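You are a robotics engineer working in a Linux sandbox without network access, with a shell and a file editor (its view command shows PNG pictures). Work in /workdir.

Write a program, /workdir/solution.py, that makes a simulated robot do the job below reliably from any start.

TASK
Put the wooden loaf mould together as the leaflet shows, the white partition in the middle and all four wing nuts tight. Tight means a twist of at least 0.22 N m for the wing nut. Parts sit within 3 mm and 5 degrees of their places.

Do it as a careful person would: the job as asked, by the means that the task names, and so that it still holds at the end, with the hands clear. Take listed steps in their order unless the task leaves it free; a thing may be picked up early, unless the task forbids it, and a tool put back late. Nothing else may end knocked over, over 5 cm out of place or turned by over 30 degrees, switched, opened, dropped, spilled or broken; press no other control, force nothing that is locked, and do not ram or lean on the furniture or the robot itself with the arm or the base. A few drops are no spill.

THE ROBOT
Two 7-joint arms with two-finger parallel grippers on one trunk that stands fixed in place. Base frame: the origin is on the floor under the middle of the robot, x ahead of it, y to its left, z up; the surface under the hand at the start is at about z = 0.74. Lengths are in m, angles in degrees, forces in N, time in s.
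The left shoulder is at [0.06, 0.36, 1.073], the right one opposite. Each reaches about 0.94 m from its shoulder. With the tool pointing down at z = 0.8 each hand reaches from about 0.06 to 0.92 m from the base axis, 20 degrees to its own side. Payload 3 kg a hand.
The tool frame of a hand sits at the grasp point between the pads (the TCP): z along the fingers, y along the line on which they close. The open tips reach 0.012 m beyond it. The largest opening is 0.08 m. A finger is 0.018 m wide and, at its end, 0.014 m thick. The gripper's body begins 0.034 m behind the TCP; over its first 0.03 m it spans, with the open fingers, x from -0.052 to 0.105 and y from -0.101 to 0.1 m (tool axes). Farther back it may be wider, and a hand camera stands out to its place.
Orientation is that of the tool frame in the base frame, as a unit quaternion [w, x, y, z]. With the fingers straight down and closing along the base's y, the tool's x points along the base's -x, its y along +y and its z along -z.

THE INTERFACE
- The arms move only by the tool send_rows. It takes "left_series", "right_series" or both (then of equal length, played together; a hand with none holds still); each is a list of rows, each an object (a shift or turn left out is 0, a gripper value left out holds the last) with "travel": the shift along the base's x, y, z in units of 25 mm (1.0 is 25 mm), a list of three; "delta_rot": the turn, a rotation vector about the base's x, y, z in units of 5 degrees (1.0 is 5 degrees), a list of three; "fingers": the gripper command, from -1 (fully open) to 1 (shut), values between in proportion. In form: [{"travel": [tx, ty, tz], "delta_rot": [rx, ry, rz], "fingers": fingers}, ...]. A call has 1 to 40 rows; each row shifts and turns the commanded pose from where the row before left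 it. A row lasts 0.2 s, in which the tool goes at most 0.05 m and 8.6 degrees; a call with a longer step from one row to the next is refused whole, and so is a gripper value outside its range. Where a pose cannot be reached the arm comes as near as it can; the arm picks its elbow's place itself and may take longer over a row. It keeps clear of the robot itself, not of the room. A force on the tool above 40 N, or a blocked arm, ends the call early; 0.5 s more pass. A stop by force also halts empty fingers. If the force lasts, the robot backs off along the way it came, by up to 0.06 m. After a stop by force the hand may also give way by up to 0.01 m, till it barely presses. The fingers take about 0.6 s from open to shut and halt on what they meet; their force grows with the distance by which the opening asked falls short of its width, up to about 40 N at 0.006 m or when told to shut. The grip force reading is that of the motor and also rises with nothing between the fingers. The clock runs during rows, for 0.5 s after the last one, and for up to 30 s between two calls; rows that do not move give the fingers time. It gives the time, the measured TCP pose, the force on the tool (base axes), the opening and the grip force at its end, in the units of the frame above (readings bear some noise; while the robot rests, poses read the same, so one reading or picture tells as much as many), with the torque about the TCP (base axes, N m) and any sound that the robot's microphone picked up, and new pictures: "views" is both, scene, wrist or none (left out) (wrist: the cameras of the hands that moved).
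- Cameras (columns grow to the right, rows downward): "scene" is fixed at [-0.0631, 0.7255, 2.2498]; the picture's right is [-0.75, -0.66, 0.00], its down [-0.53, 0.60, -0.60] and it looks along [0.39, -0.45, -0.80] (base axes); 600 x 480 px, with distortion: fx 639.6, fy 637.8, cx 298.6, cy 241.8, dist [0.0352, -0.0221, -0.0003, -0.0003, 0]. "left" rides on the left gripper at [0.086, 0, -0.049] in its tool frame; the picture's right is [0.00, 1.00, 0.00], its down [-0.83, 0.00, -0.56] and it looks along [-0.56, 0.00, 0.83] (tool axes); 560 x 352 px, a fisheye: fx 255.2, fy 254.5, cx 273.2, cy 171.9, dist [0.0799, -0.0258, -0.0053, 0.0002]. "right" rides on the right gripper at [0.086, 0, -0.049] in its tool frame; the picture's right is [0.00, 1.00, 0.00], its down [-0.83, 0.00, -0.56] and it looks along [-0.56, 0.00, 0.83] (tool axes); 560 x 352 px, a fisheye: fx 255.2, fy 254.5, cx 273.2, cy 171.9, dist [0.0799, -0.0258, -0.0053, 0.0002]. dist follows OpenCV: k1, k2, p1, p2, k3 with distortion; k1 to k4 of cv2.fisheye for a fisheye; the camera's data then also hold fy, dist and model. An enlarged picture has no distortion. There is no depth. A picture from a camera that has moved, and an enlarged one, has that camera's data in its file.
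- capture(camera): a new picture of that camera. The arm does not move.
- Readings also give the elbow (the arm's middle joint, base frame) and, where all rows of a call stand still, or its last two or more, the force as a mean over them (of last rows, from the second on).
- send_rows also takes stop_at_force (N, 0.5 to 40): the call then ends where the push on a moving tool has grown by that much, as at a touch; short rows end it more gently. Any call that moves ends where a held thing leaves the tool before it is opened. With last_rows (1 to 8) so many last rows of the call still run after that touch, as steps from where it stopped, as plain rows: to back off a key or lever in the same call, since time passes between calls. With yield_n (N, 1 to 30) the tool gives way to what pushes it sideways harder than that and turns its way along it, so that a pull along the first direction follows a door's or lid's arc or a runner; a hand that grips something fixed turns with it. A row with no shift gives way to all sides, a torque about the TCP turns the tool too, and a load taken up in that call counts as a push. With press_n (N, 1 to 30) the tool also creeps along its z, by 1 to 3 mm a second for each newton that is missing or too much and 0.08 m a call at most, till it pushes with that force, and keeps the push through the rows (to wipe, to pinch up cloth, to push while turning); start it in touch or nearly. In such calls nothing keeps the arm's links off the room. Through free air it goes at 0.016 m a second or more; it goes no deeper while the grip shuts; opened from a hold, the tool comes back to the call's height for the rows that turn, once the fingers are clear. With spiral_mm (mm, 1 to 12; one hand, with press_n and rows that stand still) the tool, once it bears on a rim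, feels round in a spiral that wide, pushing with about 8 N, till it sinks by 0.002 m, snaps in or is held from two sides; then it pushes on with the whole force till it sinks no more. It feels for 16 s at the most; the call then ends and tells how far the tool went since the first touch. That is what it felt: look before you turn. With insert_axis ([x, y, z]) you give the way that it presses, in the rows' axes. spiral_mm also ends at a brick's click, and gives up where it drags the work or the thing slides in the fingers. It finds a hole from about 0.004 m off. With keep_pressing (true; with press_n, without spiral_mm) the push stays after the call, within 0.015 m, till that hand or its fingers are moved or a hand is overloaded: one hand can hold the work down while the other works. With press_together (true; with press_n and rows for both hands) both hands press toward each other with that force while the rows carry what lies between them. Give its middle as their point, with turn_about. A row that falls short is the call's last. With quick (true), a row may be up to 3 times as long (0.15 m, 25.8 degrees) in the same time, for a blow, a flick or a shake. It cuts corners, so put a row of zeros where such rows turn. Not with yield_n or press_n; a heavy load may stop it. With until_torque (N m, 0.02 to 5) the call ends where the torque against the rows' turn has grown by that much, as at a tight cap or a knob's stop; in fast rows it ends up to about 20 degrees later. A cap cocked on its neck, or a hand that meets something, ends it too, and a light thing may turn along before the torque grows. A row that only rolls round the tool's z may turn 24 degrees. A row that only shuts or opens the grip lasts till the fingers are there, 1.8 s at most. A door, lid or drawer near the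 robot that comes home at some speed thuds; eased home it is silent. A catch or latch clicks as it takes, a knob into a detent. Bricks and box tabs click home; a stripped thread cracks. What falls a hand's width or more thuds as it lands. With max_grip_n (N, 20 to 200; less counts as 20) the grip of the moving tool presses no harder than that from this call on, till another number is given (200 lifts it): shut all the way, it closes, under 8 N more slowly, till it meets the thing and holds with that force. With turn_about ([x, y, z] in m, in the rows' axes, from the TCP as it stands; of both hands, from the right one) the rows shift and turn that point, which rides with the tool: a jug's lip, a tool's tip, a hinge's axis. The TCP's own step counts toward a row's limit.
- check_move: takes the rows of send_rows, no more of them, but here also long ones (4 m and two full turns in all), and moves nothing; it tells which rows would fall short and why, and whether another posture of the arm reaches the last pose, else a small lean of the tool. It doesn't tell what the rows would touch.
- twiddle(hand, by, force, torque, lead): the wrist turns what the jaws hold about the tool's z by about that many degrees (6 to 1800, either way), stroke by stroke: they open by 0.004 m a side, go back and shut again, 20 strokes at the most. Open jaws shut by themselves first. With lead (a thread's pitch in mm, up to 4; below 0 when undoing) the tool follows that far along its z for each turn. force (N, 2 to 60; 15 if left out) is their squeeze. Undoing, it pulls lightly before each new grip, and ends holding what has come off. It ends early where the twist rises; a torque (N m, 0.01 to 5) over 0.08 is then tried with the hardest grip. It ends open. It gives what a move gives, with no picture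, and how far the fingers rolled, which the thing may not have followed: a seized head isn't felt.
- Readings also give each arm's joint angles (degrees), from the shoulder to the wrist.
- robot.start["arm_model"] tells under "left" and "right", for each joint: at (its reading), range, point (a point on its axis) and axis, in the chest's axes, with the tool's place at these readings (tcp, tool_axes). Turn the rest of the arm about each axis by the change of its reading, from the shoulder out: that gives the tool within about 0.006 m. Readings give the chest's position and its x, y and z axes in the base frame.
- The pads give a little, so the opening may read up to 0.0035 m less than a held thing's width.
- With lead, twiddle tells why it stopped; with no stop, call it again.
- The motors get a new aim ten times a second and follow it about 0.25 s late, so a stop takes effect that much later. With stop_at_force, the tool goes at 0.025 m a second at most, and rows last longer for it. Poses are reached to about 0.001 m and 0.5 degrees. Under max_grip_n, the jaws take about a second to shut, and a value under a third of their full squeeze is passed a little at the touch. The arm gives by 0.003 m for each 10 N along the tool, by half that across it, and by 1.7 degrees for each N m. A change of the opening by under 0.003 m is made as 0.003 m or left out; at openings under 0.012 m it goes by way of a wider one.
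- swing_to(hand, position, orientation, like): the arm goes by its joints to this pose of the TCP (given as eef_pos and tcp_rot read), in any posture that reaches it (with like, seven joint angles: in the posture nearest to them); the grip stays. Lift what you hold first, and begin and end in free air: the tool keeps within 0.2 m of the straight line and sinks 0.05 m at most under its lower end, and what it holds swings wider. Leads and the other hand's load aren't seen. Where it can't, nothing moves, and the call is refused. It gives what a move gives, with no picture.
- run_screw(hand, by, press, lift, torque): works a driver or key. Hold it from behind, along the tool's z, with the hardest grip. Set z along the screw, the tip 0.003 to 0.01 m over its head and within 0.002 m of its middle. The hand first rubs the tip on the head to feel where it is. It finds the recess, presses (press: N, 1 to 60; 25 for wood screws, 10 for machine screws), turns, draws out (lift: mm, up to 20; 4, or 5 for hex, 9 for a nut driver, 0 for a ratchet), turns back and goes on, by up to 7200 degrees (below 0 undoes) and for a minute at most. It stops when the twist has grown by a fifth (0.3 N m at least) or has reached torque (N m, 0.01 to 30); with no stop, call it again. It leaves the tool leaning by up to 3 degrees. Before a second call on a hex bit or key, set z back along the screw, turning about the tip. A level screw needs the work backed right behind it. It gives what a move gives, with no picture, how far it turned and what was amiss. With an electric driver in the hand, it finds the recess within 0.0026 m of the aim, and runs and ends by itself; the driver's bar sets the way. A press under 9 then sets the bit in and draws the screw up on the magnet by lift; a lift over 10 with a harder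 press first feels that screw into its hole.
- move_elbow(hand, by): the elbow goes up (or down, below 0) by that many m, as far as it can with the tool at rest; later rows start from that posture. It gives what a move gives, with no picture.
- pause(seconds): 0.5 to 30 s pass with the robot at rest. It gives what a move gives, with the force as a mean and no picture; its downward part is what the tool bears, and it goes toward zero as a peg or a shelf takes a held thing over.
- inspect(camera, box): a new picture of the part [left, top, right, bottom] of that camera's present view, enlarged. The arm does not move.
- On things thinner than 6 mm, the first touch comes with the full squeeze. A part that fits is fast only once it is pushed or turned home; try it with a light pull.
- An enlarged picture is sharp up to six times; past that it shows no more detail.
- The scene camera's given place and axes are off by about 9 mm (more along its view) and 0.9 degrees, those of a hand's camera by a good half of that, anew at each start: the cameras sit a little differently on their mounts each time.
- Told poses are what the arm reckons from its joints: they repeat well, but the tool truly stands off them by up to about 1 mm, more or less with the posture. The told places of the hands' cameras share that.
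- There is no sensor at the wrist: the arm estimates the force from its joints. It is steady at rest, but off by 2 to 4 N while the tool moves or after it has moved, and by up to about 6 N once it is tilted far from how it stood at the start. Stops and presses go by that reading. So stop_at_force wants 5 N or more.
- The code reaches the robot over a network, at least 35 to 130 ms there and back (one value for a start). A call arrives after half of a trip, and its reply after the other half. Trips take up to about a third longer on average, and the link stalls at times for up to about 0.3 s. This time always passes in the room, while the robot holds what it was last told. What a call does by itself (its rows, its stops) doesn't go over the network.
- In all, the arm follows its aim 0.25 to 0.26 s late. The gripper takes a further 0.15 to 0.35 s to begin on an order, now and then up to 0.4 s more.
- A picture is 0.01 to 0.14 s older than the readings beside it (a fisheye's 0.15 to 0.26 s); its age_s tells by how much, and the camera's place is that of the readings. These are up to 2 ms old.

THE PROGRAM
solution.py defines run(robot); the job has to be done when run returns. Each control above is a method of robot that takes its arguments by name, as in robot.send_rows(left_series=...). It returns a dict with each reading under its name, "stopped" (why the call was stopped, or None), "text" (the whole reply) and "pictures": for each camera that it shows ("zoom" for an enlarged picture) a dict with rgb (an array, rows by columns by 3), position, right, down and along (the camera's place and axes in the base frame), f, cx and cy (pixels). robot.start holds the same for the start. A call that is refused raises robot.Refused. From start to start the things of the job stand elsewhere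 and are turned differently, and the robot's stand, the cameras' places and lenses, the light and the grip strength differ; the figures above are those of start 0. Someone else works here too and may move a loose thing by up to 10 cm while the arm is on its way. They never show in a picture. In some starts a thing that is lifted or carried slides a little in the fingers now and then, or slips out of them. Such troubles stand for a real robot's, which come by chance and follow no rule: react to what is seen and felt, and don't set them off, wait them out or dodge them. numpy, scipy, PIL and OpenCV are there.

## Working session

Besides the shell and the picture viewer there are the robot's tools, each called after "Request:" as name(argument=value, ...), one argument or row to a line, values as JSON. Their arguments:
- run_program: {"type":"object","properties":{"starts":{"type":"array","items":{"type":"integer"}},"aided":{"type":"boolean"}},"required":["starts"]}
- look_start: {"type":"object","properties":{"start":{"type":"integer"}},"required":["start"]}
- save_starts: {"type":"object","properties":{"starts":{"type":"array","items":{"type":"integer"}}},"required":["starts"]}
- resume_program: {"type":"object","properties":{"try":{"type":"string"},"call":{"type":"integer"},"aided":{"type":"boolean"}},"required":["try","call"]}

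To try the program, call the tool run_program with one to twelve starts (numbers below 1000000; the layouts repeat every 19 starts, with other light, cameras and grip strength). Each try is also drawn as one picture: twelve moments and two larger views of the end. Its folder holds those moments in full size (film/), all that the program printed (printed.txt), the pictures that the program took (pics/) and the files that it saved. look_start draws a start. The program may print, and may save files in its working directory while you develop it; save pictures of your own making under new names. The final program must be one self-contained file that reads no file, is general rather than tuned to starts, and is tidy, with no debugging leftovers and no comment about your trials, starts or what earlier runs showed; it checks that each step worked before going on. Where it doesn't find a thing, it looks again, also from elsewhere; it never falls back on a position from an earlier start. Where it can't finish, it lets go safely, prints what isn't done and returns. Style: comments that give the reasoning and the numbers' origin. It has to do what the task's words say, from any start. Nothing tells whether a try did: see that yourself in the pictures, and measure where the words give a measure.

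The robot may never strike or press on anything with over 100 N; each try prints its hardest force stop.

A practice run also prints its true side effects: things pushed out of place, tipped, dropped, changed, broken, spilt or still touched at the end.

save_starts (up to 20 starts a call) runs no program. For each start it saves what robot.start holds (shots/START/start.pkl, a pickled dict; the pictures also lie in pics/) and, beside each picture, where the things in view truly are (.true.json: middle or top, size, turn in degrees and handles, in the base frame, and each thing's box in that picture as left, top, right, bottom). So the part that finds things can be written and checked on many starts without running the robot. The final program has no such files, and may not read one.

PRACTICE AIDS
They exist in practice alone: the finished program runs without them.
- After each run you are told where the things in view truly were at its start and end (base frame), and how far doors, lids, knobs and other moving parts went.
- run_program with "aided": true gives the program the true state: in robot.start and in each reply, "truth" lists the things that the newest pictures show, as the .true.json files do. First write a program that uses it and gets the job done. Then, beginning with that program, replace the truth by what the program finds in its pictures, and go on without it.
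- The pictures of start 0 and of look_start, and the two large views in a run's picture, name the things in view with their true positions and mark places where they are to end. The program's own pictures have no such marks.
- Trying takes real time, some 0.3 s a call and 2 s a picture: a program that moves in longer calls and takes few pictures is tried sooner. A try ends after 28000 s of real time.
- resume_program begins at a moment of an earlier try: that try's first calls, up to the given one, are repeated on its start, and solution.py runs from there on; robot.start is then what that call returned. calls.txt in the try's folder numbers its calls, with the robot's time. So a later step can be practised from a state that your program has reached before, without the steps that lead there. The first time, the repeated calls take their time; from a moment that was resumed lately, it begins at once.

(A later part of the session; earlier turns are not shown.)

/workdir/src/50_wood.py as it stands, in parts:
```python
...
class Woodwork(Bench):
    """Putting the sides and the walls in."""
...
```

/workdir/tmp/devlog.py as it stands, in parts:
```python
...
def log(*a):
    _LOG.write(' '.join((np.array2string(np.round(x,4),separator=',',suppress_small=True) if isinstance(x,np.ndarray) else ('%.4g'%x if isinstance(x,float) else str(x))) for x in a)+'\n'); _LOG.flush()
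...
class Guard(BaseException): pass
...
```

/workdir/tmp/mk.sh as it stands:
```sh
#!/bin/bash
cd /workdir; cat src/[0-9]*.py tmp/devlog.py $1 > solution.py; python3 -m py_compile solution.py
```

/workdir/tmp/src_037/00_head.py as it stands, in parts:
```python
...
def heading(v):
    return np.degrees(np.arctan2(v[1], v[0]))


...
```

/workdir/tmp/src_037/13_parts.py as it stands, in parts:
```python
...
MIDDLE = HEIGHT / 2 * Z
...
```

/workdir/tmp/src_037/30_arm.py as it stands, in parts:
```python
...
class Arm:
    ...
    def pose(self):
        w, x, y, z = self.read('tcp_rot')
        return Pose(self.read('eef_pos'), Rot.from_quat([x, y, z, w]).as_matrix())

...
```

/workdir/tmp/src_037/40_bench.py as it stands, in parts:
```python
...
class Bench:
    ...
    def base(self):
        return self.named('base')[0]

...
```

Request:
run_program(
  starts=[1301,2417,3558,4620,5733,6849,7905,8016,9122,10238,11340,12457],
)

```text
start 1301: the program ran to its end; ended at 1789 s after 966 calls; force stops 1, the hardest at 40 N; side effects: none; picture: runs/038_start1301/film.png
truly, at the start (base frame, m): studded base board middle [0.629, -0.076, 0.786], turned -103.0 degrees; grooved side middle [0.579, 0.179, 0.779], turned 6.0 degrees; end wall middle [0.609, 0.285, 0.779], turned -84.0 degrees; grooved side middle [0.533, -0.304, 0.779], turned -3.0 degrees; end wall middle [0.569, -0.383, 0.779], turned -93.0 degrees; loaf partition middle [0.566, -0.453, 0.779], turned -93.0 degrees; wing nut middle [0.417, 0.124, 0.747], turned -72.0 degrees; wing nut middle [0.446, 0.326, 0.752], turned -97.0 degrees; wing nut middle [0.389, -0.371, 0.752], turned 40.0 degrees; wing nut middle [0.448, -0.471, 0.752], turned -89.0 degrees; right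 mould parts board middle [0.53, -0.376, 0.749], turned -93.0 degrees; left mould parts board middle [0.572, 0.251, 0.749], turned -84.0 degrees; loaf mould leaflet middle [0.877, -0.098, 0.873], turned -84.0 degrees
truly, at the end (base frame, m): studded base board middle [0.59, -0.068, 0.786], turned -103.0 degrees; grooved side middle [0.539, -0.057, 0.79], turned -103.0 degrees; end wall middle [0.612, 0.025, 0.79], turned -103.0 degrees; grooved side middle [0.64, -0.08, 0.79], turned 77.0 degrees; end wall middle [0.567, -0.161, 0.79], turned -103.0 degrees; loaf partition middle [0.589, -0.069, 0.79], turned 77.0 degrees; wing nut middle [0.566, 0.059, 0.833], turned -77.0 degrees; wing nut middle [0.668, 0.035, 0.833], turned 104.0 degrees; wing nut middle [0.513, -0.171, 0.833], turned -21.0 degrees; wing nut middle [0.614, -0.194, 0.833], turned 114.0 degrees; right mould parts board middle [0.53, -0.377, 0.749], turned -93.0 degrees
the mould is put together

start 2417: the program ran to its end; ended at 1808 s after 970 calls; force stops 0; side effects: none; picture: runs/038_start2417/film.png
truly, at the start (base frame, m): studded base board middle [0.521, -0.084, 0.786], turned 3.0 degrees; grooved side middle [0.447, 0.201, 0.779], turned -97.0 degrees; end wall middle [0.546, 0.231, 0.779], turned -101.0 degrees; grooved side middle [0.48, -0.268, 0.779], turned -6.0 degrees; end wall middle [0.511, -0.349, 0.779], turned -96.0 degrees; loaf partition middle [0.504, -0.418, 0.779], turned -96.0 degrees; wing nut middle [0.583, 0.191, 0.752], turned 23.0 degrees; wing nut middle [0.639, 0.266, 0.752], turned -80.0 degrees; wing nut middle [0.388, -0.308, 0.752], turned -6.0 degrees; wing nut middle [0.405, -0.43, 0.752], turned -98.0 degrees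; loaf mould leaflet middle [0.801, 0.065, 0.873], turned -94.0 degrees; right mould parts board middle [0.472, -0.339, 0.749], turned -96.0 degrees; left mould parts board middle [0.501, 0.21, 0.749], turned -101.0 degrees
truly, at the end (base frame, m): studded base board middle [0.478, -0.086, 0.786], turned 2.0 degrees; grooved side middle [0.475, -0.034, 0.79], turned -178.0 degrees; end wall middle [0.381, -0.089, 0.79], turned 2.0 degrees; grooved side middle [0.479, -0.138, 0.79], turned 2.0 degrees; end wall middle [0.573, -0.083, 0.79], turned 2.0 degrees; loaf partition middle [0.477, -0.087, 0.79], turned 2.0 degrees; wing nut middle [0.358, -0.038, 0.833], turned -177.0 degrees; wing nut middle [0.594, -0.03, 0.833], turned 81.0 degrees; wing nut middle [0.362, -0.142, 0.833], turned 175.0 degrees; wing nut middle [0.598, -0.134, 0.833], turned -11.0 degrees; right mould parts board middle [0.473, -0.341, 0.749], turned -96.0 degrees
a side does not go onto its studs; looking again
the mould is put together

start 3558: the program ran to its end; ended at 1849 s after 1058 calls; force stops 0; side effects: none; picture: runs/038_start3558/film.png
truly, at the start (base frame, m): studded base board middle [0.699, 0.058, 0.786], turned -86.0 degrees; grooved side middle [0.726, 0.422, 0.779], turned 177.0 degrees; end wall middle [0.7, 0.386, 0.779], turned -93.0 degrees; grooved side middle [0.671, -0.163, 0.779], turned -4.0 degrees; end wall middle [0.706, -0.242, 0.779], turned -94.0 degrees; loaf partition middle [0.702, -0.312, 0.779], turned -94.0 degrees; wing nut middle [0.541, 0.396, 0.752], turned 176.0 degrees; wing nut middle [0.736, 0.473, 0.746], turned -98.0 degrees; wing nut middle [0.507, -0.138, 0.747], turned -78.0 degrees; wing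 nut middle [0.617, -0.254, 0.752], turned 151.0 degrees; right mould parts board middle [0.666, -0.234, 0.749], turned -94.0 degrees; left mould parts board middle [0.659, 0.359, 0.749], turned -93.0 degrees
truly, at the end (base frame, m): studded base board middle [0.697, 0.058, 0.786], turned -87.0 degrees; grooved side middle [0.749, 0.06, 0.79], turned 93.0 degrees; end wall middle [0.692, 0.153, 0.79], turned 93.0 degrees; grooved side middle [0.644, 0.055, 0.79], turned -87.0 degrees; end wall middle [0.7, -0.039, 0.79], turned 92.0 degrees; loaf partition middle [0.696, 0.057, 0.79], turned 93.0 degrees; wing nut middle [0.639, 0.174, 0.833], turned 134.0 degrees; wing nut middle [0.743, 0.178, 0.833], turned 113.0 degrees; wing nut middle [0.65, -0.062, 0.833], turned -22.0 degrees; wing nut middle [0.754, -0.057, 0.833], turned -20.0 degrees
the mould is put together

start 4620: the program ran to its end; ended at 1648 s after 871 calls; force stops 0; side effects: none; picture: runs/038_start4620/film.png
truly, at the start (base frame, m): studded base board middle [0.715, -0.036, 0.786], turned -93.0 degrees; grooved side middle [0.708, 0.208, 0.779], turned -164.0 degrees; end wall middle [0.675, 0.305, 0.779], turned -94.0 degrees; grooved side middle [0.659, -0.255, 0.779], turned 1.0 degrees; end wall middle [0.717, -0.347, 0.779], turned -95.0 degrees; loaf partition middle [0.711, -0.416, 0.779], turned -95.0 degrees; wing nut middle [0.486, 0.299, 0.752], turned 62.0 degrees; wing nut middle [0.684, 0.365, 0.752], turned -133.0 degrees; wing nut middle [0.539, -0.332, 0.752], turned -153.0 degrees; wing nut middle [0.611, -0.37, 0.752], turned 16.0 degrees; left mould parts board middle [0.633, 0.278, 0.749], turned -94.0 degrees; right mould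 parts board middle [0.677, -0.338, 0.749], turned -95.0 degrees
truly, at the end (base frame, m): studded base board middle [0.714, -0.036, 0.786], turned -94.0 degrees; grooved side middle [0.662, -0.034, 0.79], turned -94.0 degrees; end wall middle [0.719, 0.059, 0.79], turned 86.0 degrees; grooved side middle [0.766, -0.04, 0.79], turned 87.0 degrees; end wall middle [0.708, -0.132, 0.79], turned 87.0 degrees; loaf partition middle [0.715, -0.037, 0.79], turned 86.0 degrees; wing nut middle [0.669, 0.085, 0.833], turned 147.0 degrees; wing nut middle [0.773, 0.079, 0.833], turned 124.0 degrees; wing nut middle [0.655, -0.151, 0.833], turned -94.0 degrees; wing nut middle [0.759, -0.157, 0.833], turned -14.0 degrees
the mould is put together

start 5733: the program ran to its end; ended at 2009 s after 1181 calls; force stops 0; side effects: none; picture: runs/038_start5733/film.png
truly, at the start (base frame, m): studded base board middle [0.579, -0.022, 0.786], turned 165.0 degrees; grooved side middle [0.669, 0.232, 0.779], turned 3.0 degrees; end wall middle [0.618, 0.267, 0.779], turned -86.0 degrees; grooved side middle [0.531, -0.294, 0.779], turned 13.0 degrees; end wall middle [0.587, -0.36, 0.779], turned -77.0 degrees; loaf partition middle [0.603, -0.429, 0.779], turned -77.0 degrees; wing nut middle [0.707, 0.3, 0.752], turned 120.0 degrees; wing nut middle [0.573, 0.336, 0.752], turned 170.0 degrees; wing nut middle [0.383, -0.38, 0.748], turned -111.0 degrees; wing nut middle [0.405, -0.474, 0.746], turned 59.0 degrees; left mould parts board middle [0.58, 0.235, 0.749], turned -86.0 degrees; right mould parts board middle [0.547, -0.364, 0.749], turned -77.0 degrees
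truly, at the end (base frame, m): studded base board middle [0.578, -0.023, 0.786], turned 165.0 degrees; grooved side middle [0.591, 0.028, 0.79], turned 165.0 degrees; end wall middle [0.485, 0.004, 0.79], turned 165.0 degrees; grooved side middle [0.564, -0.073, 0.79], turned -15.0 degrees; end wall middle [0.669, -0.049, 0.79], turned -15.0 degrees; loaf partition middle [0.577, -0.022, 0.79], turned -15.0 degrees; wing nut middle [0.706, -0.004, 0.833], turned 145.0 degrees; wing nut middle [0.478, 0.059, 0.833], turned 148.0 degrees; wing nut middle [0.451, -0.042, 0.833], turned -106.0 degrees; wing nut middle [0.679, -0.104, 0.833], turned -20.0 degrees; right mould parts board middle [0.547, -0.364, 0.749], turned -77.0 degrees
the partition slipped out of the fingers; looking again
the nut slipped out of the fingers; looking again
the mould is put together

start 6849: the program ran to its end; ended at 1769 s after 961 calls; force stops 0; side effects: none; picture: runs/038_start6849/film.png
truly, at the start (base frame, m): studded base board middle [0.629, -0.076, 0.786], turned -103.0 degrees; grooved side middle [0.579, 0.179, 0.779], turned 6.0 degrees; end wall middle [0.609, 0.285, 0.779], turned -84.0 degrees; grooved side middle [0.533, -0.305, 0.779], turned -3.0 degrees; end wall middle [0.569, -0.384, 0.779], turned -93.0 degrees; loaf partition middle [0.566, -0.453, 0.779], turned -93.0 degrees; wing nut middle [0.417, 0.124, 0.747], turned -72.0 degrees; wing nut middle [0.446, 0.326, 0.752], turned -97.0 degrees; wing nut middle [0.389, -0.371, 0.752], turned 40.0 degrees; wing nut middle [0.448, -0.471, 0.752], turned -89.0 degrees; right mould parts board middle [0.53, -0.376, 0.749], turned -93.0 degrees; left mould parts board middle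 [0.572, 0.251, 0.749], turned -84.0 degrees
truly, at the end (base frame, m): studded base board middle [0.59, -0.069, 0.786], turned -103.0 degrees; grooved side middle [0.539, -0.058, 0.79], turned -103.0 degrees; end wall middle [0.611, 0.024, 0.79], turned -103.0 degrees; grooved side middle [0.64, -0.081, 0.79], turned 77.0 degrees; end wall middle [0.569, -0.163, 0.79], turned -103.0 degrees; loaf partition middle [0.59, -0.07, 0.79], turned 77.0 degrees; wing nut middle [0.566, 0.058, 0.833], turned 63.0 degrees; wing nut middle [0.667, 0.034, 0.833], turned 116.0 degrees; wing nut middle [0.513, -0.172, 0.833], turned -113.0 degrees; wing nut middle [0.614, -0.196, 0.833], turned 151.0 degrees; right mould parts board middle [0.53, -0.376, 0.749], turned -93.0 degrees
the mould is put together

start 7905: the program ran to its end; ended at 1580 s after 860 calls; force stops 0; side effects: none; picture: runs/038_start7905/film.png
truly, at the start (base frame, m): studded base board middle [0.715, 0.079, 0.786], turned -97.0 degrees; grooved side middle [0.674, 0.306, 0.779], turned -4.0 degrees; end wall middle [0.722, 0.405, 0.779], turned -94.0 degrees; grooved side middle [0.636, -0.142, 0.779], turned 3.0 degrees; end wall middle [0.68, -0.217, 0.779], turned -87.0 degrees; loaf partition middle [0.683, -0.287, 0.779], turned -87.0 degrees; wing nut middle [0.761, 0.454, 0.752], turned -58.0 degrees; wing nut middle [0.659, 0.484, 0.752], turned 180.0 degrees; wing nut middle [0.498, -0.202, 0.752], turned -42.0 degrees; wing nut middle [0.561, -0.219, 0.752], turned -133.0 degrees; right mould parts board middle [0.64, -0.214, 0.749], turned -87.0 degrees
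truly, at the end (base frame, m): studded base board middle [0.715, 0.077, 0.786], turned -97.0 degrees; grooved side middle [0.767, 0.07, 0.79], turned 83.0 degrees; end wall middle [0.727, 0.172, 0.79], turned 83.0 degrees; grooved side middle [0.662, 0.082, 0.79], turned -97.0 degrees; end wall middle [0.703, -0.019, 0.79], turned -97.0 degrees; loaf partition middle [0.714, 0.076, 0.79], turned -97.0 degrees; wing nut middle [0.78, 0.189, 0.833], turned 100.0 degrees; wing nut middle [0.677, 0.2, 0.833], turned 101.0 degrees; wing nut middle [0.65, -0.034, 0.833], turned 88.0 degrees; wing nut middle [0.753, -0.046, 0.833], turned -100.0 degrees
the mould is put together

start 8016: the program ran to its end; ended at 1558 s after 871 calls; force stops 0; side effects: none; picture: runs/038_start8016/film.png
truly, at the start (base frame, m): studded base board middle [0.674, -0.002, 0.786], turned -26.0 degrees; grooved side middle [0.676, 0.209, 0.779], turned -1.0 degrees; end wall middle [0.719, 0.311, 0.779], turned -91.0 degrees; grooved side middle [0.676, -0.205, 0.779], turned -7.0 degrees; end wall middle [0.706, -0.287, 0.779], turned -97.0 degrees; loaf partition middle [0.697, -0.356, 0.779], turned -97.0 degrees; wing nut middle [0.633, 0.327, 0.752], turned 53.0 degrees; wing nut middle [0.67, 0.388, 0.752], turned -16.0 degrees; wing nut middle [0.506, -0.266, 0.747], turned 157.0 degrees; wing nut middle [0.554, -0.328, 0.756], turned -22.0 degrees; right mould parts board middle [0.666, -0.277, 0.749], turned -97.0 degrees; left mould parts board middle [0.678, 0.281, 0.749], turned -91.0 degrees
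truly, at the end (base frame, m): studded base board middle [0.637, -0.023, 0.786], turned -26.0 degrees; grooved side middle [0.659, 0.023, 0.79], turned 154.0 degrees; end wall middle [0.549, 0.019, 0.79], turned 154.0 degrees; grooved side middle [0.612, -0.07, 0.79], turned -26.0 degrees; end wall middle [0.721, -0.067, 0.79], turned 154.0 degrees; loaf partition middle [0.635, -0.024, 0.79], turned 154.0 degrees; wing nut middle [0.508, -0.018, 0.833], turned -129.0 degrees; wing nut middle [0.554, 0.076, 0.833], turned 63.0 degrees; wing nut middle [0.766, -0.029, 0.833], turned -6.0 degrees; wing nut middle [0.719, -0.122, 0.833], turned -41.0 degrees
the mould is put together

start 9122: the program ran to its end; ended at 1696 s after 920 calls; force stops 0; side effects: none; picture: runs/038_start9122/film.png
truly, at the start (base frame, m): studded base board middle [0.62, -0.03, 0.786], turned -90.0 degrees; grooved side middle [0.623, 0.2, 0.779], turned -162.0 degrees; end wall middle [0.608, 0.303, 0.779], turned -90.0 degrees; grooved side middle [0.739, -0.252, 0.779], turned 83.0 degrees; end wall middle [0.64, -0.329, 0.779], turned -95.0 degrees; loaf partition middle [0.634, -0.399, 0.779], turned -95.0 degrees; wing nut middle [0.433, 0.304, 0.752], turned 175.0 degrees; wing nut middle [0.609, 0.354, 0.752], turned -83.0 degrees; wing nut middle [0.646, -0.226, 0.752], turned -68.0 degrees; wing nut middle [0.529, -0.422, 0.751], turned 17.0 degrees; left mould parts board middle [0.568, 0.273, 0.749], turned -90.0 degrees; right mould parts board middle [0.6, -0.321, 0.749], turned -95.0 degrees
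truly, at the end (base frame, m): studded base board middle [0.619, -0.03, 0.786], turned -91.0 degrees; grooved side middle [0.566, -0.03, 0.79], turned -91.0 degrees; end wall middle [0.62, 0.065, 0.79], turned -91.0 degrees; grooved side middle [0.671, -0.032, 0.79], turned 89.0 degrees; end wall middle [0.618, -0.127, 0.79], turned 89.0 degrees; loaf partition middle [0.62, -0.031, 0.79], turned 89.0 degrees; wing nut middle [0.568, 0.089, 0.833], turned 115.0 degrees; wing nut middle [0.672, 0.087, 0.833], turned -118.0 degrees; wing nut middle [0.669, -0.149, 0.833], turned -15.0 degrees; wing nut middle [0.565, -0.147, 0.833], turned -10.0 degrees
the mould is put together

start 10238: the program ran to its end; ended at 1808 s after 1007 calls; force stops 0; side effects: none; picture: runs/038_start10238/film.png
truly, at the start (base frame, m): studded base board middle [0.68, 0.014, 0.786], turned 173.0 degrees; grooved side middle [0.685, 0.323, 0.779], turned 23.0 degrees; end wall middle [0.682, 0.432, 0.779], turned -67.0 degrees; grooved side middle [0.661, -0.175, 0.779], turned -8.0 degrees; end wall middle [0.69, -0.257, 0.779], turned -98.0 degrees; loaf partition middle [0.68, -0.326, 0.779], turned -98.0 degrees; wing nut middle [0.563, 0.343, 0.756], turned 13.0 degrees; wing nut middle [0.764, 0.463, 0.752], turned 3.0 degrees; wing nut middle [0.534, -0.206, 0.752], turned -118.0 degrees; wing nut middle [0.539, -0.334, 0.752], turned -9.0 degrees; left mould parts board middle [0.657, 0.389, 0.749], turned -67.0 degrees; right mould parts board middle [0.651, -0.246, 0.749], turned -98.0 degrees
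truly, at the end (base frame, m): studded base board middle [0.64, 0.022, 0.786], turned 174.0 degrees; grooved side middle [0.644, 0.074, 0.79], turned 174.0 degrees; end wall middle [0.734, 0.012, 0.79], turned -6.0 degrees; grooved side middle [0.633, -0.031, 0.79], turned -6.0 degrees; end wall middle [0.543, 0.031, 0.79], turned 174.0 degrees; loaf partition middle [0.638, 0.021, 0.79], turned 174.0 degrees; wing nut middle [0.528, 0.086, 0.833], turned -35.0 degrees; wing nut middle [0.763, 0.06, 0.833], turned 75.0 degrees; wing nut middle [0.517, -0.017, 0.833], turned -170.0 degrees; wing nut middle [0.751, -0.043, 0.833], turned -21.0 degrees
the mould is put together

start 11340: the program ran to its end; ended at 1327 s after 844 calls; force stops 0; side effects: none; picture: runs/038_start11340/film.png
truly, at the start (base frame, m): studded base board middle [0.68, 0.014, 0.786], turned 173.0 degrees; grooved side middle [0.685, 0.323, 0.779], turned 23.0 degrees; end wall middle [0.682, 0.432, 0.779], turned -67.0 degrees; grooved side middle [0.661, -0.175, 0.779], turned -8.0 degrees; end wall middle [0.69, -0.257, 0.779], turned -98.0 degrees; loaf partition middle [0.68, -0.326, 0.779], turned -98.0 degrees; wing nut middle [0.563, 0.343, 0.756], turned 13.0 degrees; wing nut middle [0.764, 0.463, 0.752], turned 3.0 degrees; wing nut middle [0.534, -0.206, 0.752], turned -118.0 degrees; wing nut middle [0.539, -0.334, 0.752], turned -9.0 degrees; right mould parts board middle [0.651, -0.246, 0.749], turned -98.0 degrees; left mould parts board middle [0.657, 0.389, 0.749], turned -67.0 degrees
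truly, at the end (base frame, m): studded base board middle [0.654, 0.024, 0.786], turned 174.0 degrees; grooved side middle [0.658, 0.076, 0.79], turned 174.0 degrees; end wall middle [0.682, 0.432, 0.779], turned -67.0 degrees; grooved side middle [0.701, -0.173, 0.779], turned -30.0 degrees; end wall middle [0.69, -0.257, 0.779], turned -98.0 degrees; loaf partition middle [0.68, -0.326, 0.779], turned -98.0 degrees; wing nut middle [0.563, 0.343, 0.756], turned 13.0 degrees; wing nut middle [0.765, 0.463, 0.752], turned 3.0 degrees; wing nut middle [0.535, -0.205, 0.752], turned -118.0 degrees; wing nut middle [0.539, -0.334, 0.752], turned -9.0 degrees
the side has slid in the fingers; looking again
the side has slid in the fingers; looking again
a side does not go onto its studs; looking again
a side does not go onto its studs; looking again
a side does not go onto its studs; looking again
the side has slid in the fingers; looking again
a side does not go onto its studs; looking again
a side does not go onto its studs; looking again
the side has slid in the fingers; looking again
not done: 4 wooden parts not in place, 4 nuts not tight

start 12457: the program ran to its end; ended at 1608 s after 884 calls; force stops 0; side effects: none; picture: runs/038_start12457/film.png
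truly, at the start (base frame, m): studded base board middle [0.654, 0.07, 0.786], turned -80.0 degrees; grooved side middle [0.592, 0.279, 0.779], turned 11.0 degrees; end wall middle [0.661, 0.421, 0.779], turned -82.0 degrees; grooved side middle [0.486, -0.301, 0.779], turned -89.0 degrees; end wall middle [0.647, -0.241, 0.779], turned -80.0 degrees; loaf partition middle [0.659, -0.31, 0.779], turned -80.0 degrees; wing nut middle [0.731, 0.37, 0.752], turned 48.0 degrees; wing nut middle [0.47, 0.402, 0.751], turned -161.0 degrees; wing nut middle [0.564, -0.134, 0.749], turned -155.0 degrees; wing nut middle [0.566, -0.291, 0.752], turned 108.0 degrees; right mould parts board middle [0.607, -0.243, 0.749], turned -80.0 degrees; left mould parts board middle [0.626, 0.386, 0.749], turned -82.0 degrees
truly, at the end (base frame, m): studded base board middle [0.654, 0.07, 0.786], turned -80.0 degrees; grooved side middle [0.705, 0.077, 0.79], turned 100.0 degrees; end wall middle [0.638, 0.163, 0.79], turned -80.0 degrees; grooved side middle [0.603, 0.06, 0.79], turned -80.0 degrees; end wall middle [0.67, -0.026, 0.79], turned -81.0 degrees; loaf partition middle [0.653, 0.068, 0.79], turned -80.0 degrees; wing nut middle [0.686, 0.195, 0.833], turned -173.0 degrees; wing nut middle [0.583, 0.177, 0.833], turned 150.0 degrees; wing nut middle [0.623, -0.055, 0.833], turned 90.0 degrees; wing nut middle [0.725, -0.038, 0.833], turned 2.0 degrees
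the mould is put together
```

View /workdir/runs/038_start11340/film.png

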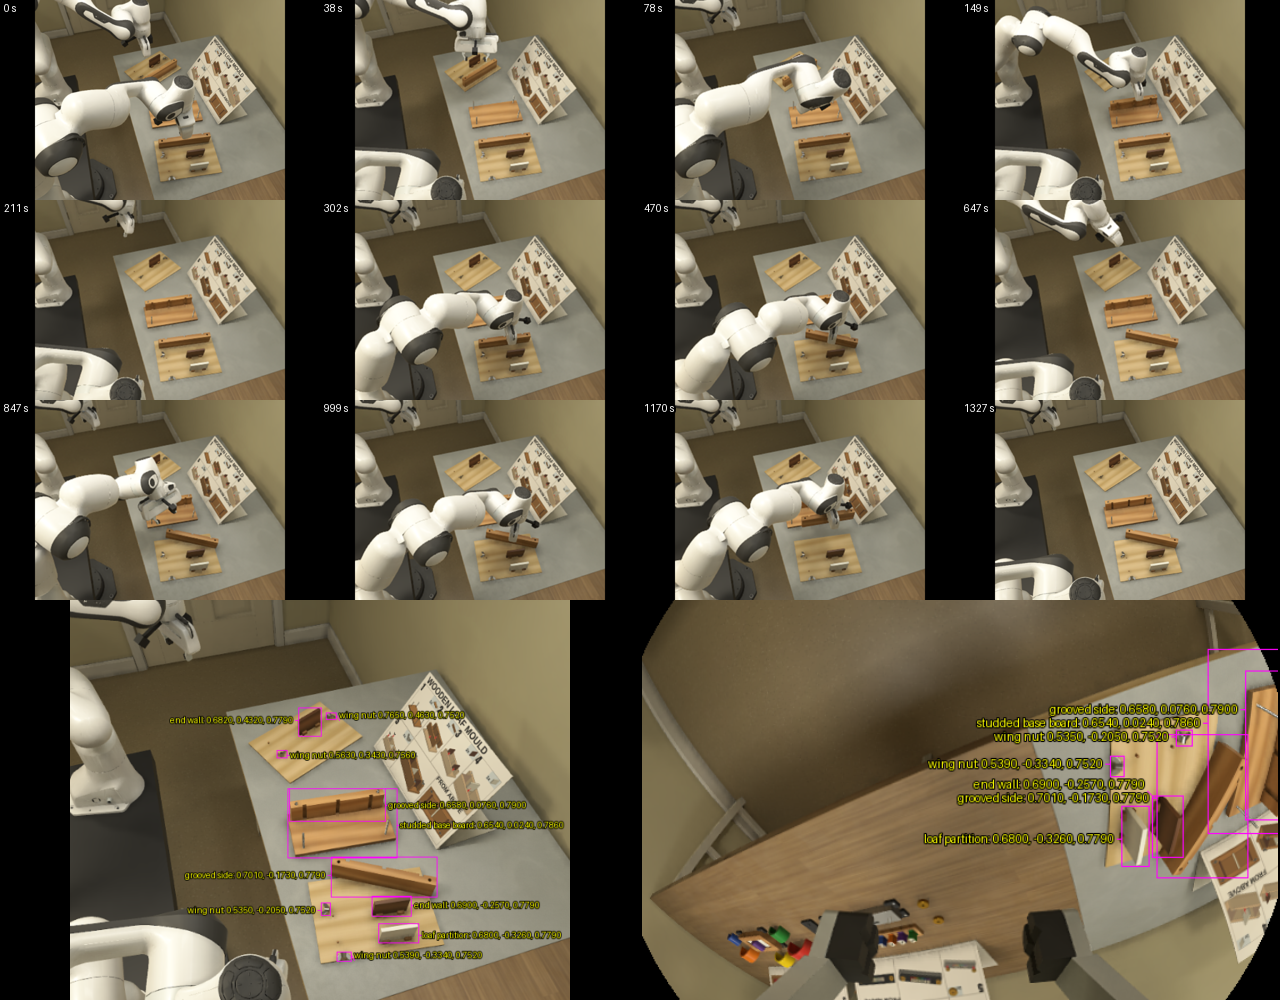

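```bash
cd /workdir && cat > tmp/e63.py <<'E'
_cp=checkpoint
def checkpoint(j,name):
    _cp(j,name)
    if name=='walls': raise Guard('wood done')
MAX_TROUBLES=3
_pn=Woodwork.put_side
def _pn2(self,arm,seat):
    def truth(tag):
        for t in self.robot.capture(camera='scene').get('truth',[]):
            if any(w in t['name'] for w in ('side','base')): log('   truth',tag,{k:v for k,v in t.items() if k not in ('box','size','handles')})
    truth('before'); log('   believed',(arm.pose@arm.hold)(MIDDLE),heading((arm.pose@arm.hold).R[:,0]),self.base.pose.p,heading(self.base.pose.R[:,0]))
    _pn(self,arm,seat)
Woodwork.put_side=_pn2
E
tmp/mk.sh tmp/e63.py; ls runs/038_start11340/pics | wc -l
```

```text
352
```

Request:
run_program(
  starts=[11340,2417],
  aided=true,
)

```text
start 11340: the program ran to its end; ended at 509 s after 312 calls; force stops 0; side effects: lm side1 is still touched; picture: runs/039_start11340/film.png
truly, at the start (base frame, m): studded base board middle [0.68, 0.014, 0.786], turned 173.0 degrees; grooved side middle [0.685, 0.323, 0.779], turned 23.0 degrees; end wall middle [0.682, 0.432, 0.779], turned -67.0 degrees; grooved side middle [0.661, -0.175, 0.779], turned -8.0 degrees; end wall middle [0.69, -0.257, 0.779], turned -98.0 degrees; loaf partition middle [0.68, -0.326, 0.779], turned -98.0 degrees; wing nut middle [0.563, 0.343, 0.756], turned 13.0 degrees; wing nut middle [0.764, 0.463, 0.752], turned 3.0 degrees; wing nut middle [0.534, -0.206, 0.752], turned -118.0 degrees; wing nut middle [0.539, -0.334, 0.752], turned -9.0 degrees; right mould parts board middle [0.651, -0.246, 0.749], turned -98.0 degrees; left mould parts board middle [0.657, 0.389, 0.749], turned -67.0 degrees
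truly, at the end (base frame, m): studded base board middle [0.656, 0.025, 0.786], turned 174.0 degrees; grooved side middle [0.66, 0.077, 0.79], turned 174.0 degrees; end wall middle [0.682, 0.432, 0.779], turned -67.0 degrees; grooved side middle [0.657, -0.028, 0.886], turned -7.0 degrees; end wall middle [0.69, -0.257, 0.779], turned -98.0 degrees; loaf partition middle [0.68, -0.326, 0.779], turned -98.0 degrees; wing nut middle [0.563, 0.343, 0.756], turned 13.0 degrees; wing nut middle [0.765, 0.463, 0.752], turned 3.0 degrees; wing nut middle [0.534, -0.205, 0.752], turned -118.0 degrees; wing nut middle [0.539, -0.334, 0.752], turned -9.0 degrees; right mould parts board middle [0.651, -0.246, 0.749], turned -98.0 degrees; loaf mould leaflet middle [0.971, 0.093, 0.873], turned -86.0 degrees; left mould parts board middle [0.657, 0.389, 0.749], turned -67.0 degrees

start 2417: the program ran to its end; ended at 685 s after 401 calls; force stops 0; side effects: none; picture: runs/039_start2417/film.png
truly, at the start (base frame, m): studded base board middle [0.521, -0.084, 0.786], turned 3.0 degrees; grooved side middle [0.447, 0.201, 0.779], turned -97.0 degrees; end wall middle [0.546, 0.231, 0.779], turned -101.0 degrees; grooved side middle [0.48, -0.268, 0.779], turned -6.0 degrees; end wall middle [0.511, -0.349, 0.779], turned -96.0 degrees; loaf partition middle [0.504, -0.418, 0.779], turned -96.0 degrees; wing nut middle [0.583, 0.191, 0.752], turned 23.0 degrees; wing nut middle [0.639, 0.266, 0.752], turned -80.0 degrees; wing nut middle [0.388, -0.308, 0.752], turned -6.0 degrees; wing nut middle [0.405, -0.43, 0.752], turned -98.0 degrees; loaf mould leaflet middle [0.801, 0.065, 0.873], turned -94.0 degrees; right mould parts board middle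 [0.472, -0.339, 0.749], turned -96.0 degrees; left mould parts board middle [0.501, 0.21, 0.749], turned -101.0 degrees
truly, at the end (base frame, m): studded base board middle [0.477, -0.085, 0.786], turned 3.0 degrees; grooved side middle [0.473, -0.033, 0.79], turned -177.0 degrees; end wall middle [0.379, -0.09, 0.79], turned -177.0 degrees; grooved side middle [0.479, -0.137, 0.79], turned 4.0 degrees; end wall middle [0.571, -0.08, 0.79], turned 3.0 degrees; loaf partition middle [0.475, -0.086, 0.79], turned -177.0 degrees; wing nut middle [0.585, 0.191, 0.752], turned 23.0 degrees; wing nut middle [0.387, -0.307, 0.752], turned -6.0 degrees; wing nut middle [0.405, -0.431, 0.752], turned -98.0 degrees; right mould parts board middle [0.472, -0.34, 0.749], turned -96.0 degrees; left mould parts board middle [0.501, 0.21, 0.749], turned -101.0 degrees; loaf mould leaflet middle [0.801, 0.065, 0.873], turned -94.0 degrees
```

```bash
cd /workdir && for s in 11340 2417; do echo "=== $s"; grep -v -E "^found|travel|in place|^$|spots" runs/039_start$s/log.txt | head -75 | cut -c1-150; done
```

```text
=== 11340
fix left [-0.002 ,-0.0003, 0.0068,-0.0018,-0.0026,-0.005 ] 483
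fix right [ 0.0002,-0.0032, 0.0121, 0.0055, 0.0032, 0.0027] 507
mould [0.6799,0.0142,0.7396] 0.5997
side left [0.   ,0.   ,0.053] 0.04 1.768
   refit [ 0.2615, 0.0862,-0.351 ] [ 0.01,-0.02,-0.06] 0.6959 87
   [k001]
   shut t=131.4 [0.6854,0.3232,0.7987] F [2. ,0.4,0.8] T [-0.17, 0.24, 0.06] op 0.0238 q7 -179 
   hold [ 0.1944,-0.0852,-0.2475] [-0.06,-0.21,-0.06] 0.748 op 0.0238
   [k002]
   truth before {'name': 'studded base board', 'centre': [0.68, 0.014, 0.786], 'yaw': 173.0, 'tilt': 0, 'foot_top_z': [0.74, 0.832]}
   truth before {'name': 'grooved side', 'centre': [0.685, 0.323, 0.814], 'yaw': 23.0, 'tilt': 1, 'foot_top_z': [0.781, 0.847]}
   truth before {'name': 'grooved side', 'centre': [0.661, -0.175, 0.779], 'yaw': -8.0, 'tilt': 0, 'foot_top_z': [0.746, 0.812]}
   believed [0.6855,0.3231,0.814 ] 23.1 [0.6799,0.0142,0.7396] 173.4
   elbow 0.07 q7 -12 142.1 (np.float64(0.00039127050760983306), np.float64(0.2076622242354948))
   hold [ 0.0085,-0.0184,-0.0587] [-0.01,-0.01,-0.01] 0.7664 op 0.0238
   [k003]
   refit [-0.4993, 0.303 , 0.1213] [-0.02,-0.05, 0.03] 0.6823 145
   [k004]
   push 0.1 t=149.4 [0.6862,0.0654,0.81  ] F [ 1.6, 0.2,-2. ] T [-0.22, 0.24,-0.02] op 0.0238 q7 9 stopped in row 18 (l
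want 0.0307 0.0007316 [-0.0282, 0.0103, 0.    ]
   refit [ 1.0203,-0.1187,-0.0501] [-0.  ,-0.02,-0.08] 0.7167 87
   [k005]
   shut t=165.2 [0.6864,0.0667,0.8094] F [-0.1,-1.1, 0.6] T [-0.15, 0.1 , 0.18] op 0.0241 q7 8 
   refit [ 3.3373,-0.1855,-0.143 ] [-0.02, 0.04, 0.49] 0.6922 152
   [k006]
side right [0.   ,0.   ,0.053] 0.04 1.74
   refit [-0.7218, 0.0521, 0.3453] [ 0.  , 0.01,-0.07] 0.6572 87
   [k007]
   shut t=191.9 [ 0.661 ,-0.1745, 0.799 ] F [-0.6,-1.1, 0.4] T [ 0.02,-0.09,-0.16] op 0.0241 q7 -177 
   hold [ 0.016 ,-0.172 ,-1.6667] [-0.12,-0.02,-0.17] 0 op 0.0238
   [k008]
EXC carry_on > put_next > take: the side has slid in the fingers
TROUBLE 1 t 201
PRINT the side has slid in the fingers; looking again
CHECKPOINT pre2 t 203.7
   detour 9 6
      leg [ 0.3346,-0.537 , 0.9087] [-0., 1., 1.,-0., 1., 1.,-0.] 211.6
      leg [ 0.3756,-0.4672, 0.8437] [-2.,-2., 2., 0.,-2.,-1., 1.] 213.3
      leg [ 0.3784,-0.4268, 0.9369] [-1., 1., 1.,-0., 1., 0.,-0.] 215.1
      leg [ 0.3302,-0.52  , 1.0803] [-0.,-0., 0.,-0., 0., 0.,-0.] 216.8
mould [0.6553,0.0265,0.7399] 0.5971
side right [0.   ,0.   ,0.053] 0.04 1.727
   refit [-0.2946,-0.2686, 0.0968] [0.  ,0.02,0.08] 0.6842 87
   [k009]
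   shut t=323.9 [ 0.661 ,-0.1748, 0.7998] F [-0.2, 1.7,-0.4] T [-0.18,-0.14,-0.03] op 0.0241 q7 -157 
   hold [-7.0737,-0.1372,-0.2092] [-0.09,-0.1 ,-0.14] 0.7124 op 0.0238
   [k010]
   truth before {'name': 'studded base board', 'centre': [0.656, 0.025, 0.786], 'yaw': 174.0, 'tilt': 0, 'foot_top_z': [0.74, 0.832]}
   truth before {'name': 'grooved side', 'centre': [0.66, 0.077, 0.79], 'yaw': 174.0, 'tilt': 0, 'foot_top_z': [0.757, 0.823]}
   truth before {'name': 'grooved side', 'centre': [0.661, -0.174, 0.813], 'yaw': -8.0, 'tilt': 0, 'foot_top_z': [0.78, 0.846]}
   believed [ 0.6538,-0.173 , 0.8143] -7.652 [0.6553,0.0265,0.7399] 174.1
   hold [-0.0715, 0.023 , 0.1232] [ 0.03, 0.07,-0.14] 0.7373 op 0.0238
   [k011]
   refit [-0.5857,-0.049 , 0.3984] [ 0.01, 0.  ,-0.52] 0.6094 194
   [k012]
   push 75.9 t=334.5 [ 0.6559,-0.026 , 0.8858] F [ 1.1,-0.1,-2.9] T [ 0.21,-0.03, 0.2 ] op 0.0238 q7 -145 stopped in row 4 (ri
   hold [ 0.2156,-0.0332, 0.0354] [-0.01,-0.24,-0.13] 0.7378 op 0.0238
   [k013]
   refit [-0.2458,-0.149 , 0.2349] [ 0.01,-0.03,-0.07] 0.651 189
   [k014]
   push 75.6 t=342.6 [ 0.6557,-0.027 , 0.8857] F [ 0.3,-0.4,-1.2] T [0.07,0.19,0.03] op 0.0238 q7 -144 stopped in row 3 (ri
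   hold [-0.045 ,-0.0368, 0.0989] [-0.02, 0.05,-0.06] 0.7329 op 0.0238
   [k015]
   refit [ 0.3806,-0.325 , 0.1911] [ 0.01,-0.01, 0.02] 0.6557 194
   [k016]
   push 75.4 t=350.6 [ 0.6561,-0.0273, 0.8858] F [ 0.8,-0.9,-3.3] T [ 0.28,-0.1 , 0.01] op 0.0238 q7 -145 stopped in row 3 (ri
EXC carry_on > put_next > _pn2 > put_side: a side does not go onto its studs
TROUBLE 2 t 352
PRINT a side does not go onto its studs; looking again
   aside [ 0.6943,-0.169 , 0.779 ] lean 0 [  12.,  37.,   5., 100.,  -4.,  43.,-131.]
   hold [-0.039 , 0.048 , 0.1715] [ 0.03, 0.04,-0.02] 0.702 op 0.0238
   [k017]
   stood 1.0 t=360.8 [ 0.7001,-0.1728, 0.8   ] F [ 0.4, 0. ,-2.4] T [ 0.16,-0.11,-0.13] op 0.0238 q7 -136 
CHECKPOINT pre3 t 366.3
   elbow 0.03 q7 3 373.7 (np.float64(0.000714142842854323), np.float64(0.24101288539022053))
=== 2417
fix left [-0.0002,-0.0005, 0.0096,-0.0005,-0.0019,-0.0037] 1144
fix right [ 0.0024,-0.0025,-0.0046,-0.0043,-0.0075,-0.0004] 848
mould [ 0.5213,-0.0846, 0.7395] 0.5918
side right [0.   ,0.   ,0.053] 0.04 0.7423
   refit [ 0.0093, 0.5389,-0.1498] [ 0.  , 0.01,-0.17] 0.7441 92
   [k001]
   shut t=128.9 [ 0.48  ,-0.2677, 0.799 ] F [-1.1, 1.2, 2. ] T [-0.23,-0.16,-0.05] op 0.0241 q7 21 
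   hold [ 0.3663, 0.0802,-0.3616] [ 0.06,-0.38,-0.08] 0.7386 op 0.0241
   [k002]
   truth before {'name': 'studded base board', 'centre': [0.521, -0.084, 0.786], 'yaw': 3.0, 'tilt': 0, 'foot_top_z': [0.74, 0.832]}
   truth before {'name': 'grooved side', 'centre': [0.447, 0.201, 0.779], 'yaw': -97.0, 'tilt': 0, 'foot_top_z': [0.746, 0.812]}
   truth before {'name': 'grooved side', 'centre': [0.479, -0.268, 0.814], 'yaw': -6.0, 'tilt': 0, 'foot_top_z': [0.781, 0.847]}
   believed [ 0.4792,-0.2677, 0.8144] -6.031 [ 0.5213,-0.0846, 0.7395] 3.153
   hold [ 0.1908, 0.0016,-0.2339] [-0.01,-0.25,-0.04] 0.7333 op 0.0241
   [k003]
   refit [-0.3294, 1.4059,-0.3455] [-0.05,-0.01, 0.25] 0.6809 192
   [k004]
   push 1.1 t=142.1 [ 0.5247,-0.1349, 0.8099] F [-1. , 0.3,-1.6] T [-0.16,-0.05,-0.01] op 0.0241 q7 29 stopped in row 18 (r
want 0.03907 0.001865 [-0.043, 0.   , 0.   ]
   refit [ 0.8807,-0.6156, 0.3799] [ 0.  ,-0.01,-0.14] 0.7138 92
   [k005]
   shut t=157.6 [ 0.5248,-0.1366, 0.8095] F [0.3,2.3,1.7] T [-0.28,-0.18,-0.07] op 0.0241 q7 28 
   refit [ 3.1259,-0.2666, 0.1616] [-0.01, 0.03,-0.79] 0.6859 163
   [k006]
side left [0.   ,0.   ,0.053] 0.04 1.119
   refit [-0.0157,-0.2858, 0.0163] [-0.  , 0.  , 0.04] 0.701 87
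   [k007]
   shut t=183.3 [0.4471,0.2   ,0.7989] F [-0.6,-1.1,-0.7] T [-0.12,-0.23, 0.11] op 0.0241 q7 -84 
   hold [-0.2737, 0.0366, 0.3105] [ 0.03, 0.3 ,-0.03] 0.6612 op 0.0241
   [k008]
   truth before {'name': 'studded base board', 'centre': [0.482, -0.085, 0.786], 'yaw': 2.0, 'tilt': 0, 'foot_top_z': [0.74, 0.832]}
   truth before {'name': 'grooved side', 'centre': [0.446, 0.201, 0.814], 'yaw': -97.0, 'tilt': 0, 'foot_top_z': [0.781, 0.847]}
   truth before {'name': 'grooved side', 'centre': [0.483, -0.137, 0.79], 'yaw': 3.0, 'tilt': 0, 'foot_top_z': [0.757, 0.823]}
   believed [0.4465,0.2001,0.8135] -97.12 [ 0.4822,-0.0852, 0.7393] 2.613
   hold [ 0.2801, 0.0953,-0.4083] [ 0.07,-0.31, 0.08] 0.7355 op 0.0241
   [k009]
   refit [-0.1609,-1.4265, 0.6714] [-0.02, 0.03,-0.3 ] 0.5944 210
   [k010]
   push 72.5 t=195.9 [ 0.4798,-0.0343, 0.8824] F [-1.7,-3.8,-1.4] T [ 0.52,-0.11, 0.26] op 0.0241 q7 -133 stopped in row 4 (le
   hold [ 7.8689,-0.0127,-0.399 ] [-0.01,-0.26, 0.03] 0.6519 op 0.0239
   [k011]
   refit [-0.2771, 0.4085, 0.2196] [-0.  , 0.04,-0.1 ] 0.6024 210
   [k012]
   push 75.3 t=205.2 [ 0.4731,-0.0356, 0.885 ] F [-2. ,-0.9,-4.5] T [ 0.19,-0.21, 0.14] op 0.0239 q7 -132 stopped in row 4 (le
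   hold [ 0.0919, 0.0372,-0.0696] [ 0.03,-0.1 , 0.02] 0.6428 op 0.0239
   [k013]
   refit [0.0867,0.2473,0.176 ] [-0.  , 0.05, 0.  ] 0.6139 195
   [k014]
   push 75.2 t=213.5 [ 0.473,-0.034, 0.885] F [-0.5,-0.7,-3.3] T [ 0.21,-0.11, 0.11] op 0.0239 q7 -131 stopped in row 4 (le
EXC carry_on > put_next > _pn2 > put_side: a side does not go onto its studs
TROUBLE 1 t 215
PRINT a side does not go onto its studs; looking again
   aside [0.4538,0.1349,0.779 ] lean 0 [  15.,   9.,  14., 148.,  -5.,  24.,-146.]
   hold [ 0.1229,-0.0282, 0.1144] [-0.01,-0.13, 0.11] 0.7037 op 0.0239
   [k015]
   stood 0.3 t=224.4 [0.4451,0.1351,0.7988] F [-2.4,-2.6,-3.8] T [ 0.43,-0.22, 0.29] op 0.0239 q7 -148 
CHECKPOINT pre2 t 230.4
mould [ 0.4818,-0.0864, 0.7396] 0.5712
side left [0.   ,0.   ,0.053] 0.04 1.133
   refit [0.1553,0.2697,0.0389] [-0.  ,-0.01, 0.14] 0.5955 87
   [k016]
   shut t=351.5 [0.4464,0.1348,0.7995] F [-2.7, 0.4, 1.2] T [ 0.13,-0.29, 0.03] op 0.0241 q7 39 
   hold [0.3554,0.084 ,0.1986] [ 0.05,-0.38, 0.18] 0.796 op 0.0241
   [k017]
   truth before {'name': 'studded base board', 'centre': [0.482, -0.085, 0.786], 'yaw': 2.0, 'tilt': 0, 'foot_top_z': [0.74, 0.832]}
   truth before {'name': 'grooved side', 'centre': [0.445, 0.135, 0.814], 'yaw': 180.0, 'tilt': 0, 'foot_top_z': [0.781, 0.847]}
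   truth before {'name': 'grooved side', 'centre': [0.483, -0.137, 0.79], 'yaw': 3.0, 'tilt': 0, 'foot_top_z': [0.757, 0.823]}
   believed [0.4458,0.1355,0.8147] -179.9 [ 0.4818,-0.0864, 0.7396] 2.251
   hold [ 0.2086,-0.0202,-0.1032] [-0.01,-0.23,-0.03] 0.63 op 0.0241
   [k018]
   refit [ 0.5238,-1.1884,-0.4527] [-0.01, 0.11, 0.37] 0.618 206
   [k019]
   push 71.3 t=362.0 [ 0.482 ,-0.035 , 0.8801] F [ 0.1,-1.2,-3.1] T [ 0.18,-0.47, 0.27] op 0.0239 q7 52 stopped in row 4 (le
   hold [ 2.0551,-0.1798,-0.7717] [-0.12, 2.3 ,-0.01] 0.6003 op 0.0241
   [k020]
```

```bash
cd /workdir && grep -v -E "^found|travel|in place|^$|spots" runs/039_start2417/log.txt | sed -n 76,90p | cut -c1-150; cat tmp/m.py; python tmp/m.py 039_start11340 2 640 8 10 11 12
```

```text
   refit [-2.2494, 0.2659,-0.4402] [-0.  , 0.06, 0.65] 0.6512 195
   [k021]
   push 70.3 t=371.1 [ 0.4794,-0.0349, 0.878 ] F [ 0.5,-2. ,-3.1] T [ 0.5 ,-0.44, 0.18] op 0.0239 q7 56 stopped in row 4 (le
   hold [ 3.8628,-0.0045, 0.1942] [0.  ,3.77,0.09] 0.5785 op 0.0239
   [k022]
   refit [-1.8507,-0.1875,-0.078 ] [-0.01, 0.02, 0.48] 0.6753 173
   [k023]
   push 78.0 t=380.2 [ 0.4803,-0.0343, 0.8862] F [ 0.2,-2.4,-3.6] T [ 0.34,-0.14, 0.08] op 0.0241 q7 60 stopped in row 3 (le
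EXC carry_on > put_next > _pn2 > put_side: a side does not go onto its studs
TROUBLE 2 t 382
PRINT a side does not go onto its studs; looking again
   aside [0.4537,0.1348,0.779 ] lean 6 [ 16.,  9., 12.,148.,-15., 18., 42.]
   hold [-0.0232, 0.1408, 0.4609] [ 0.09, 0.08,-0.03] 0.7236 op 0.0239
   [k024]
   stood 0.8 t=390.8 [0.4605,0.1339,0.8   ] F [-1.5,-0.1,-3. ] T [ 0.07,-0.2 , 0.24] op 0.0239 q7 48 
import sys,glob
from PIL import Image
d=sys.argv[1]; cols=int(sys.argv[2]); size=int(sys.argv[3]); fs=[]
for k in sys.argv[4:]: fs+=sorted(glob.glob(f'/workdir/runs/{d}/k{k}*.jpg')) if k[0].isdigit() and '/' not in k else sorted(glob.glob(f'/workdir/runs/{d}/k*{k}.jpg')) if '/' not in k else sorted(glob.glob('/workdir/runs/'+k))
ims=[Image.open(f).convert('RGB') for f in fs]; ims=[i.resize((size,int(size*i.height/i.width)),Image.LANCZOS) for i in ims]
h=max(i.height for i in ims); W=Image.new('RGB',(size*cols,h*((len(ims)+cols-1)//cols)))
for k,i in enumerate(ims): W.paste(i,((k%cols)*size,(k//cols)*h))
W.save('/workdir/tmp/a.png'); print([f.split('/')[-1] for f in fs])Traceback (most recent call last):
  File "/workdir/tmp/m.py", line 6, in <module>
    h=max(i.height for i in ims); W=Image.new('RGB',(size*cols,h*((len(ims)+cols-1)//cols)))
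ValueError: max() iterable argument is empty
```

```bash
cd /workdir && python tmp/m.py 039_start11340 2 800 008 010 002 012
```

```text
['k008_hold.jpg', 'k010_hold.jpg', 'k002_hold.jpg', 'k012_refit.jpg']
```

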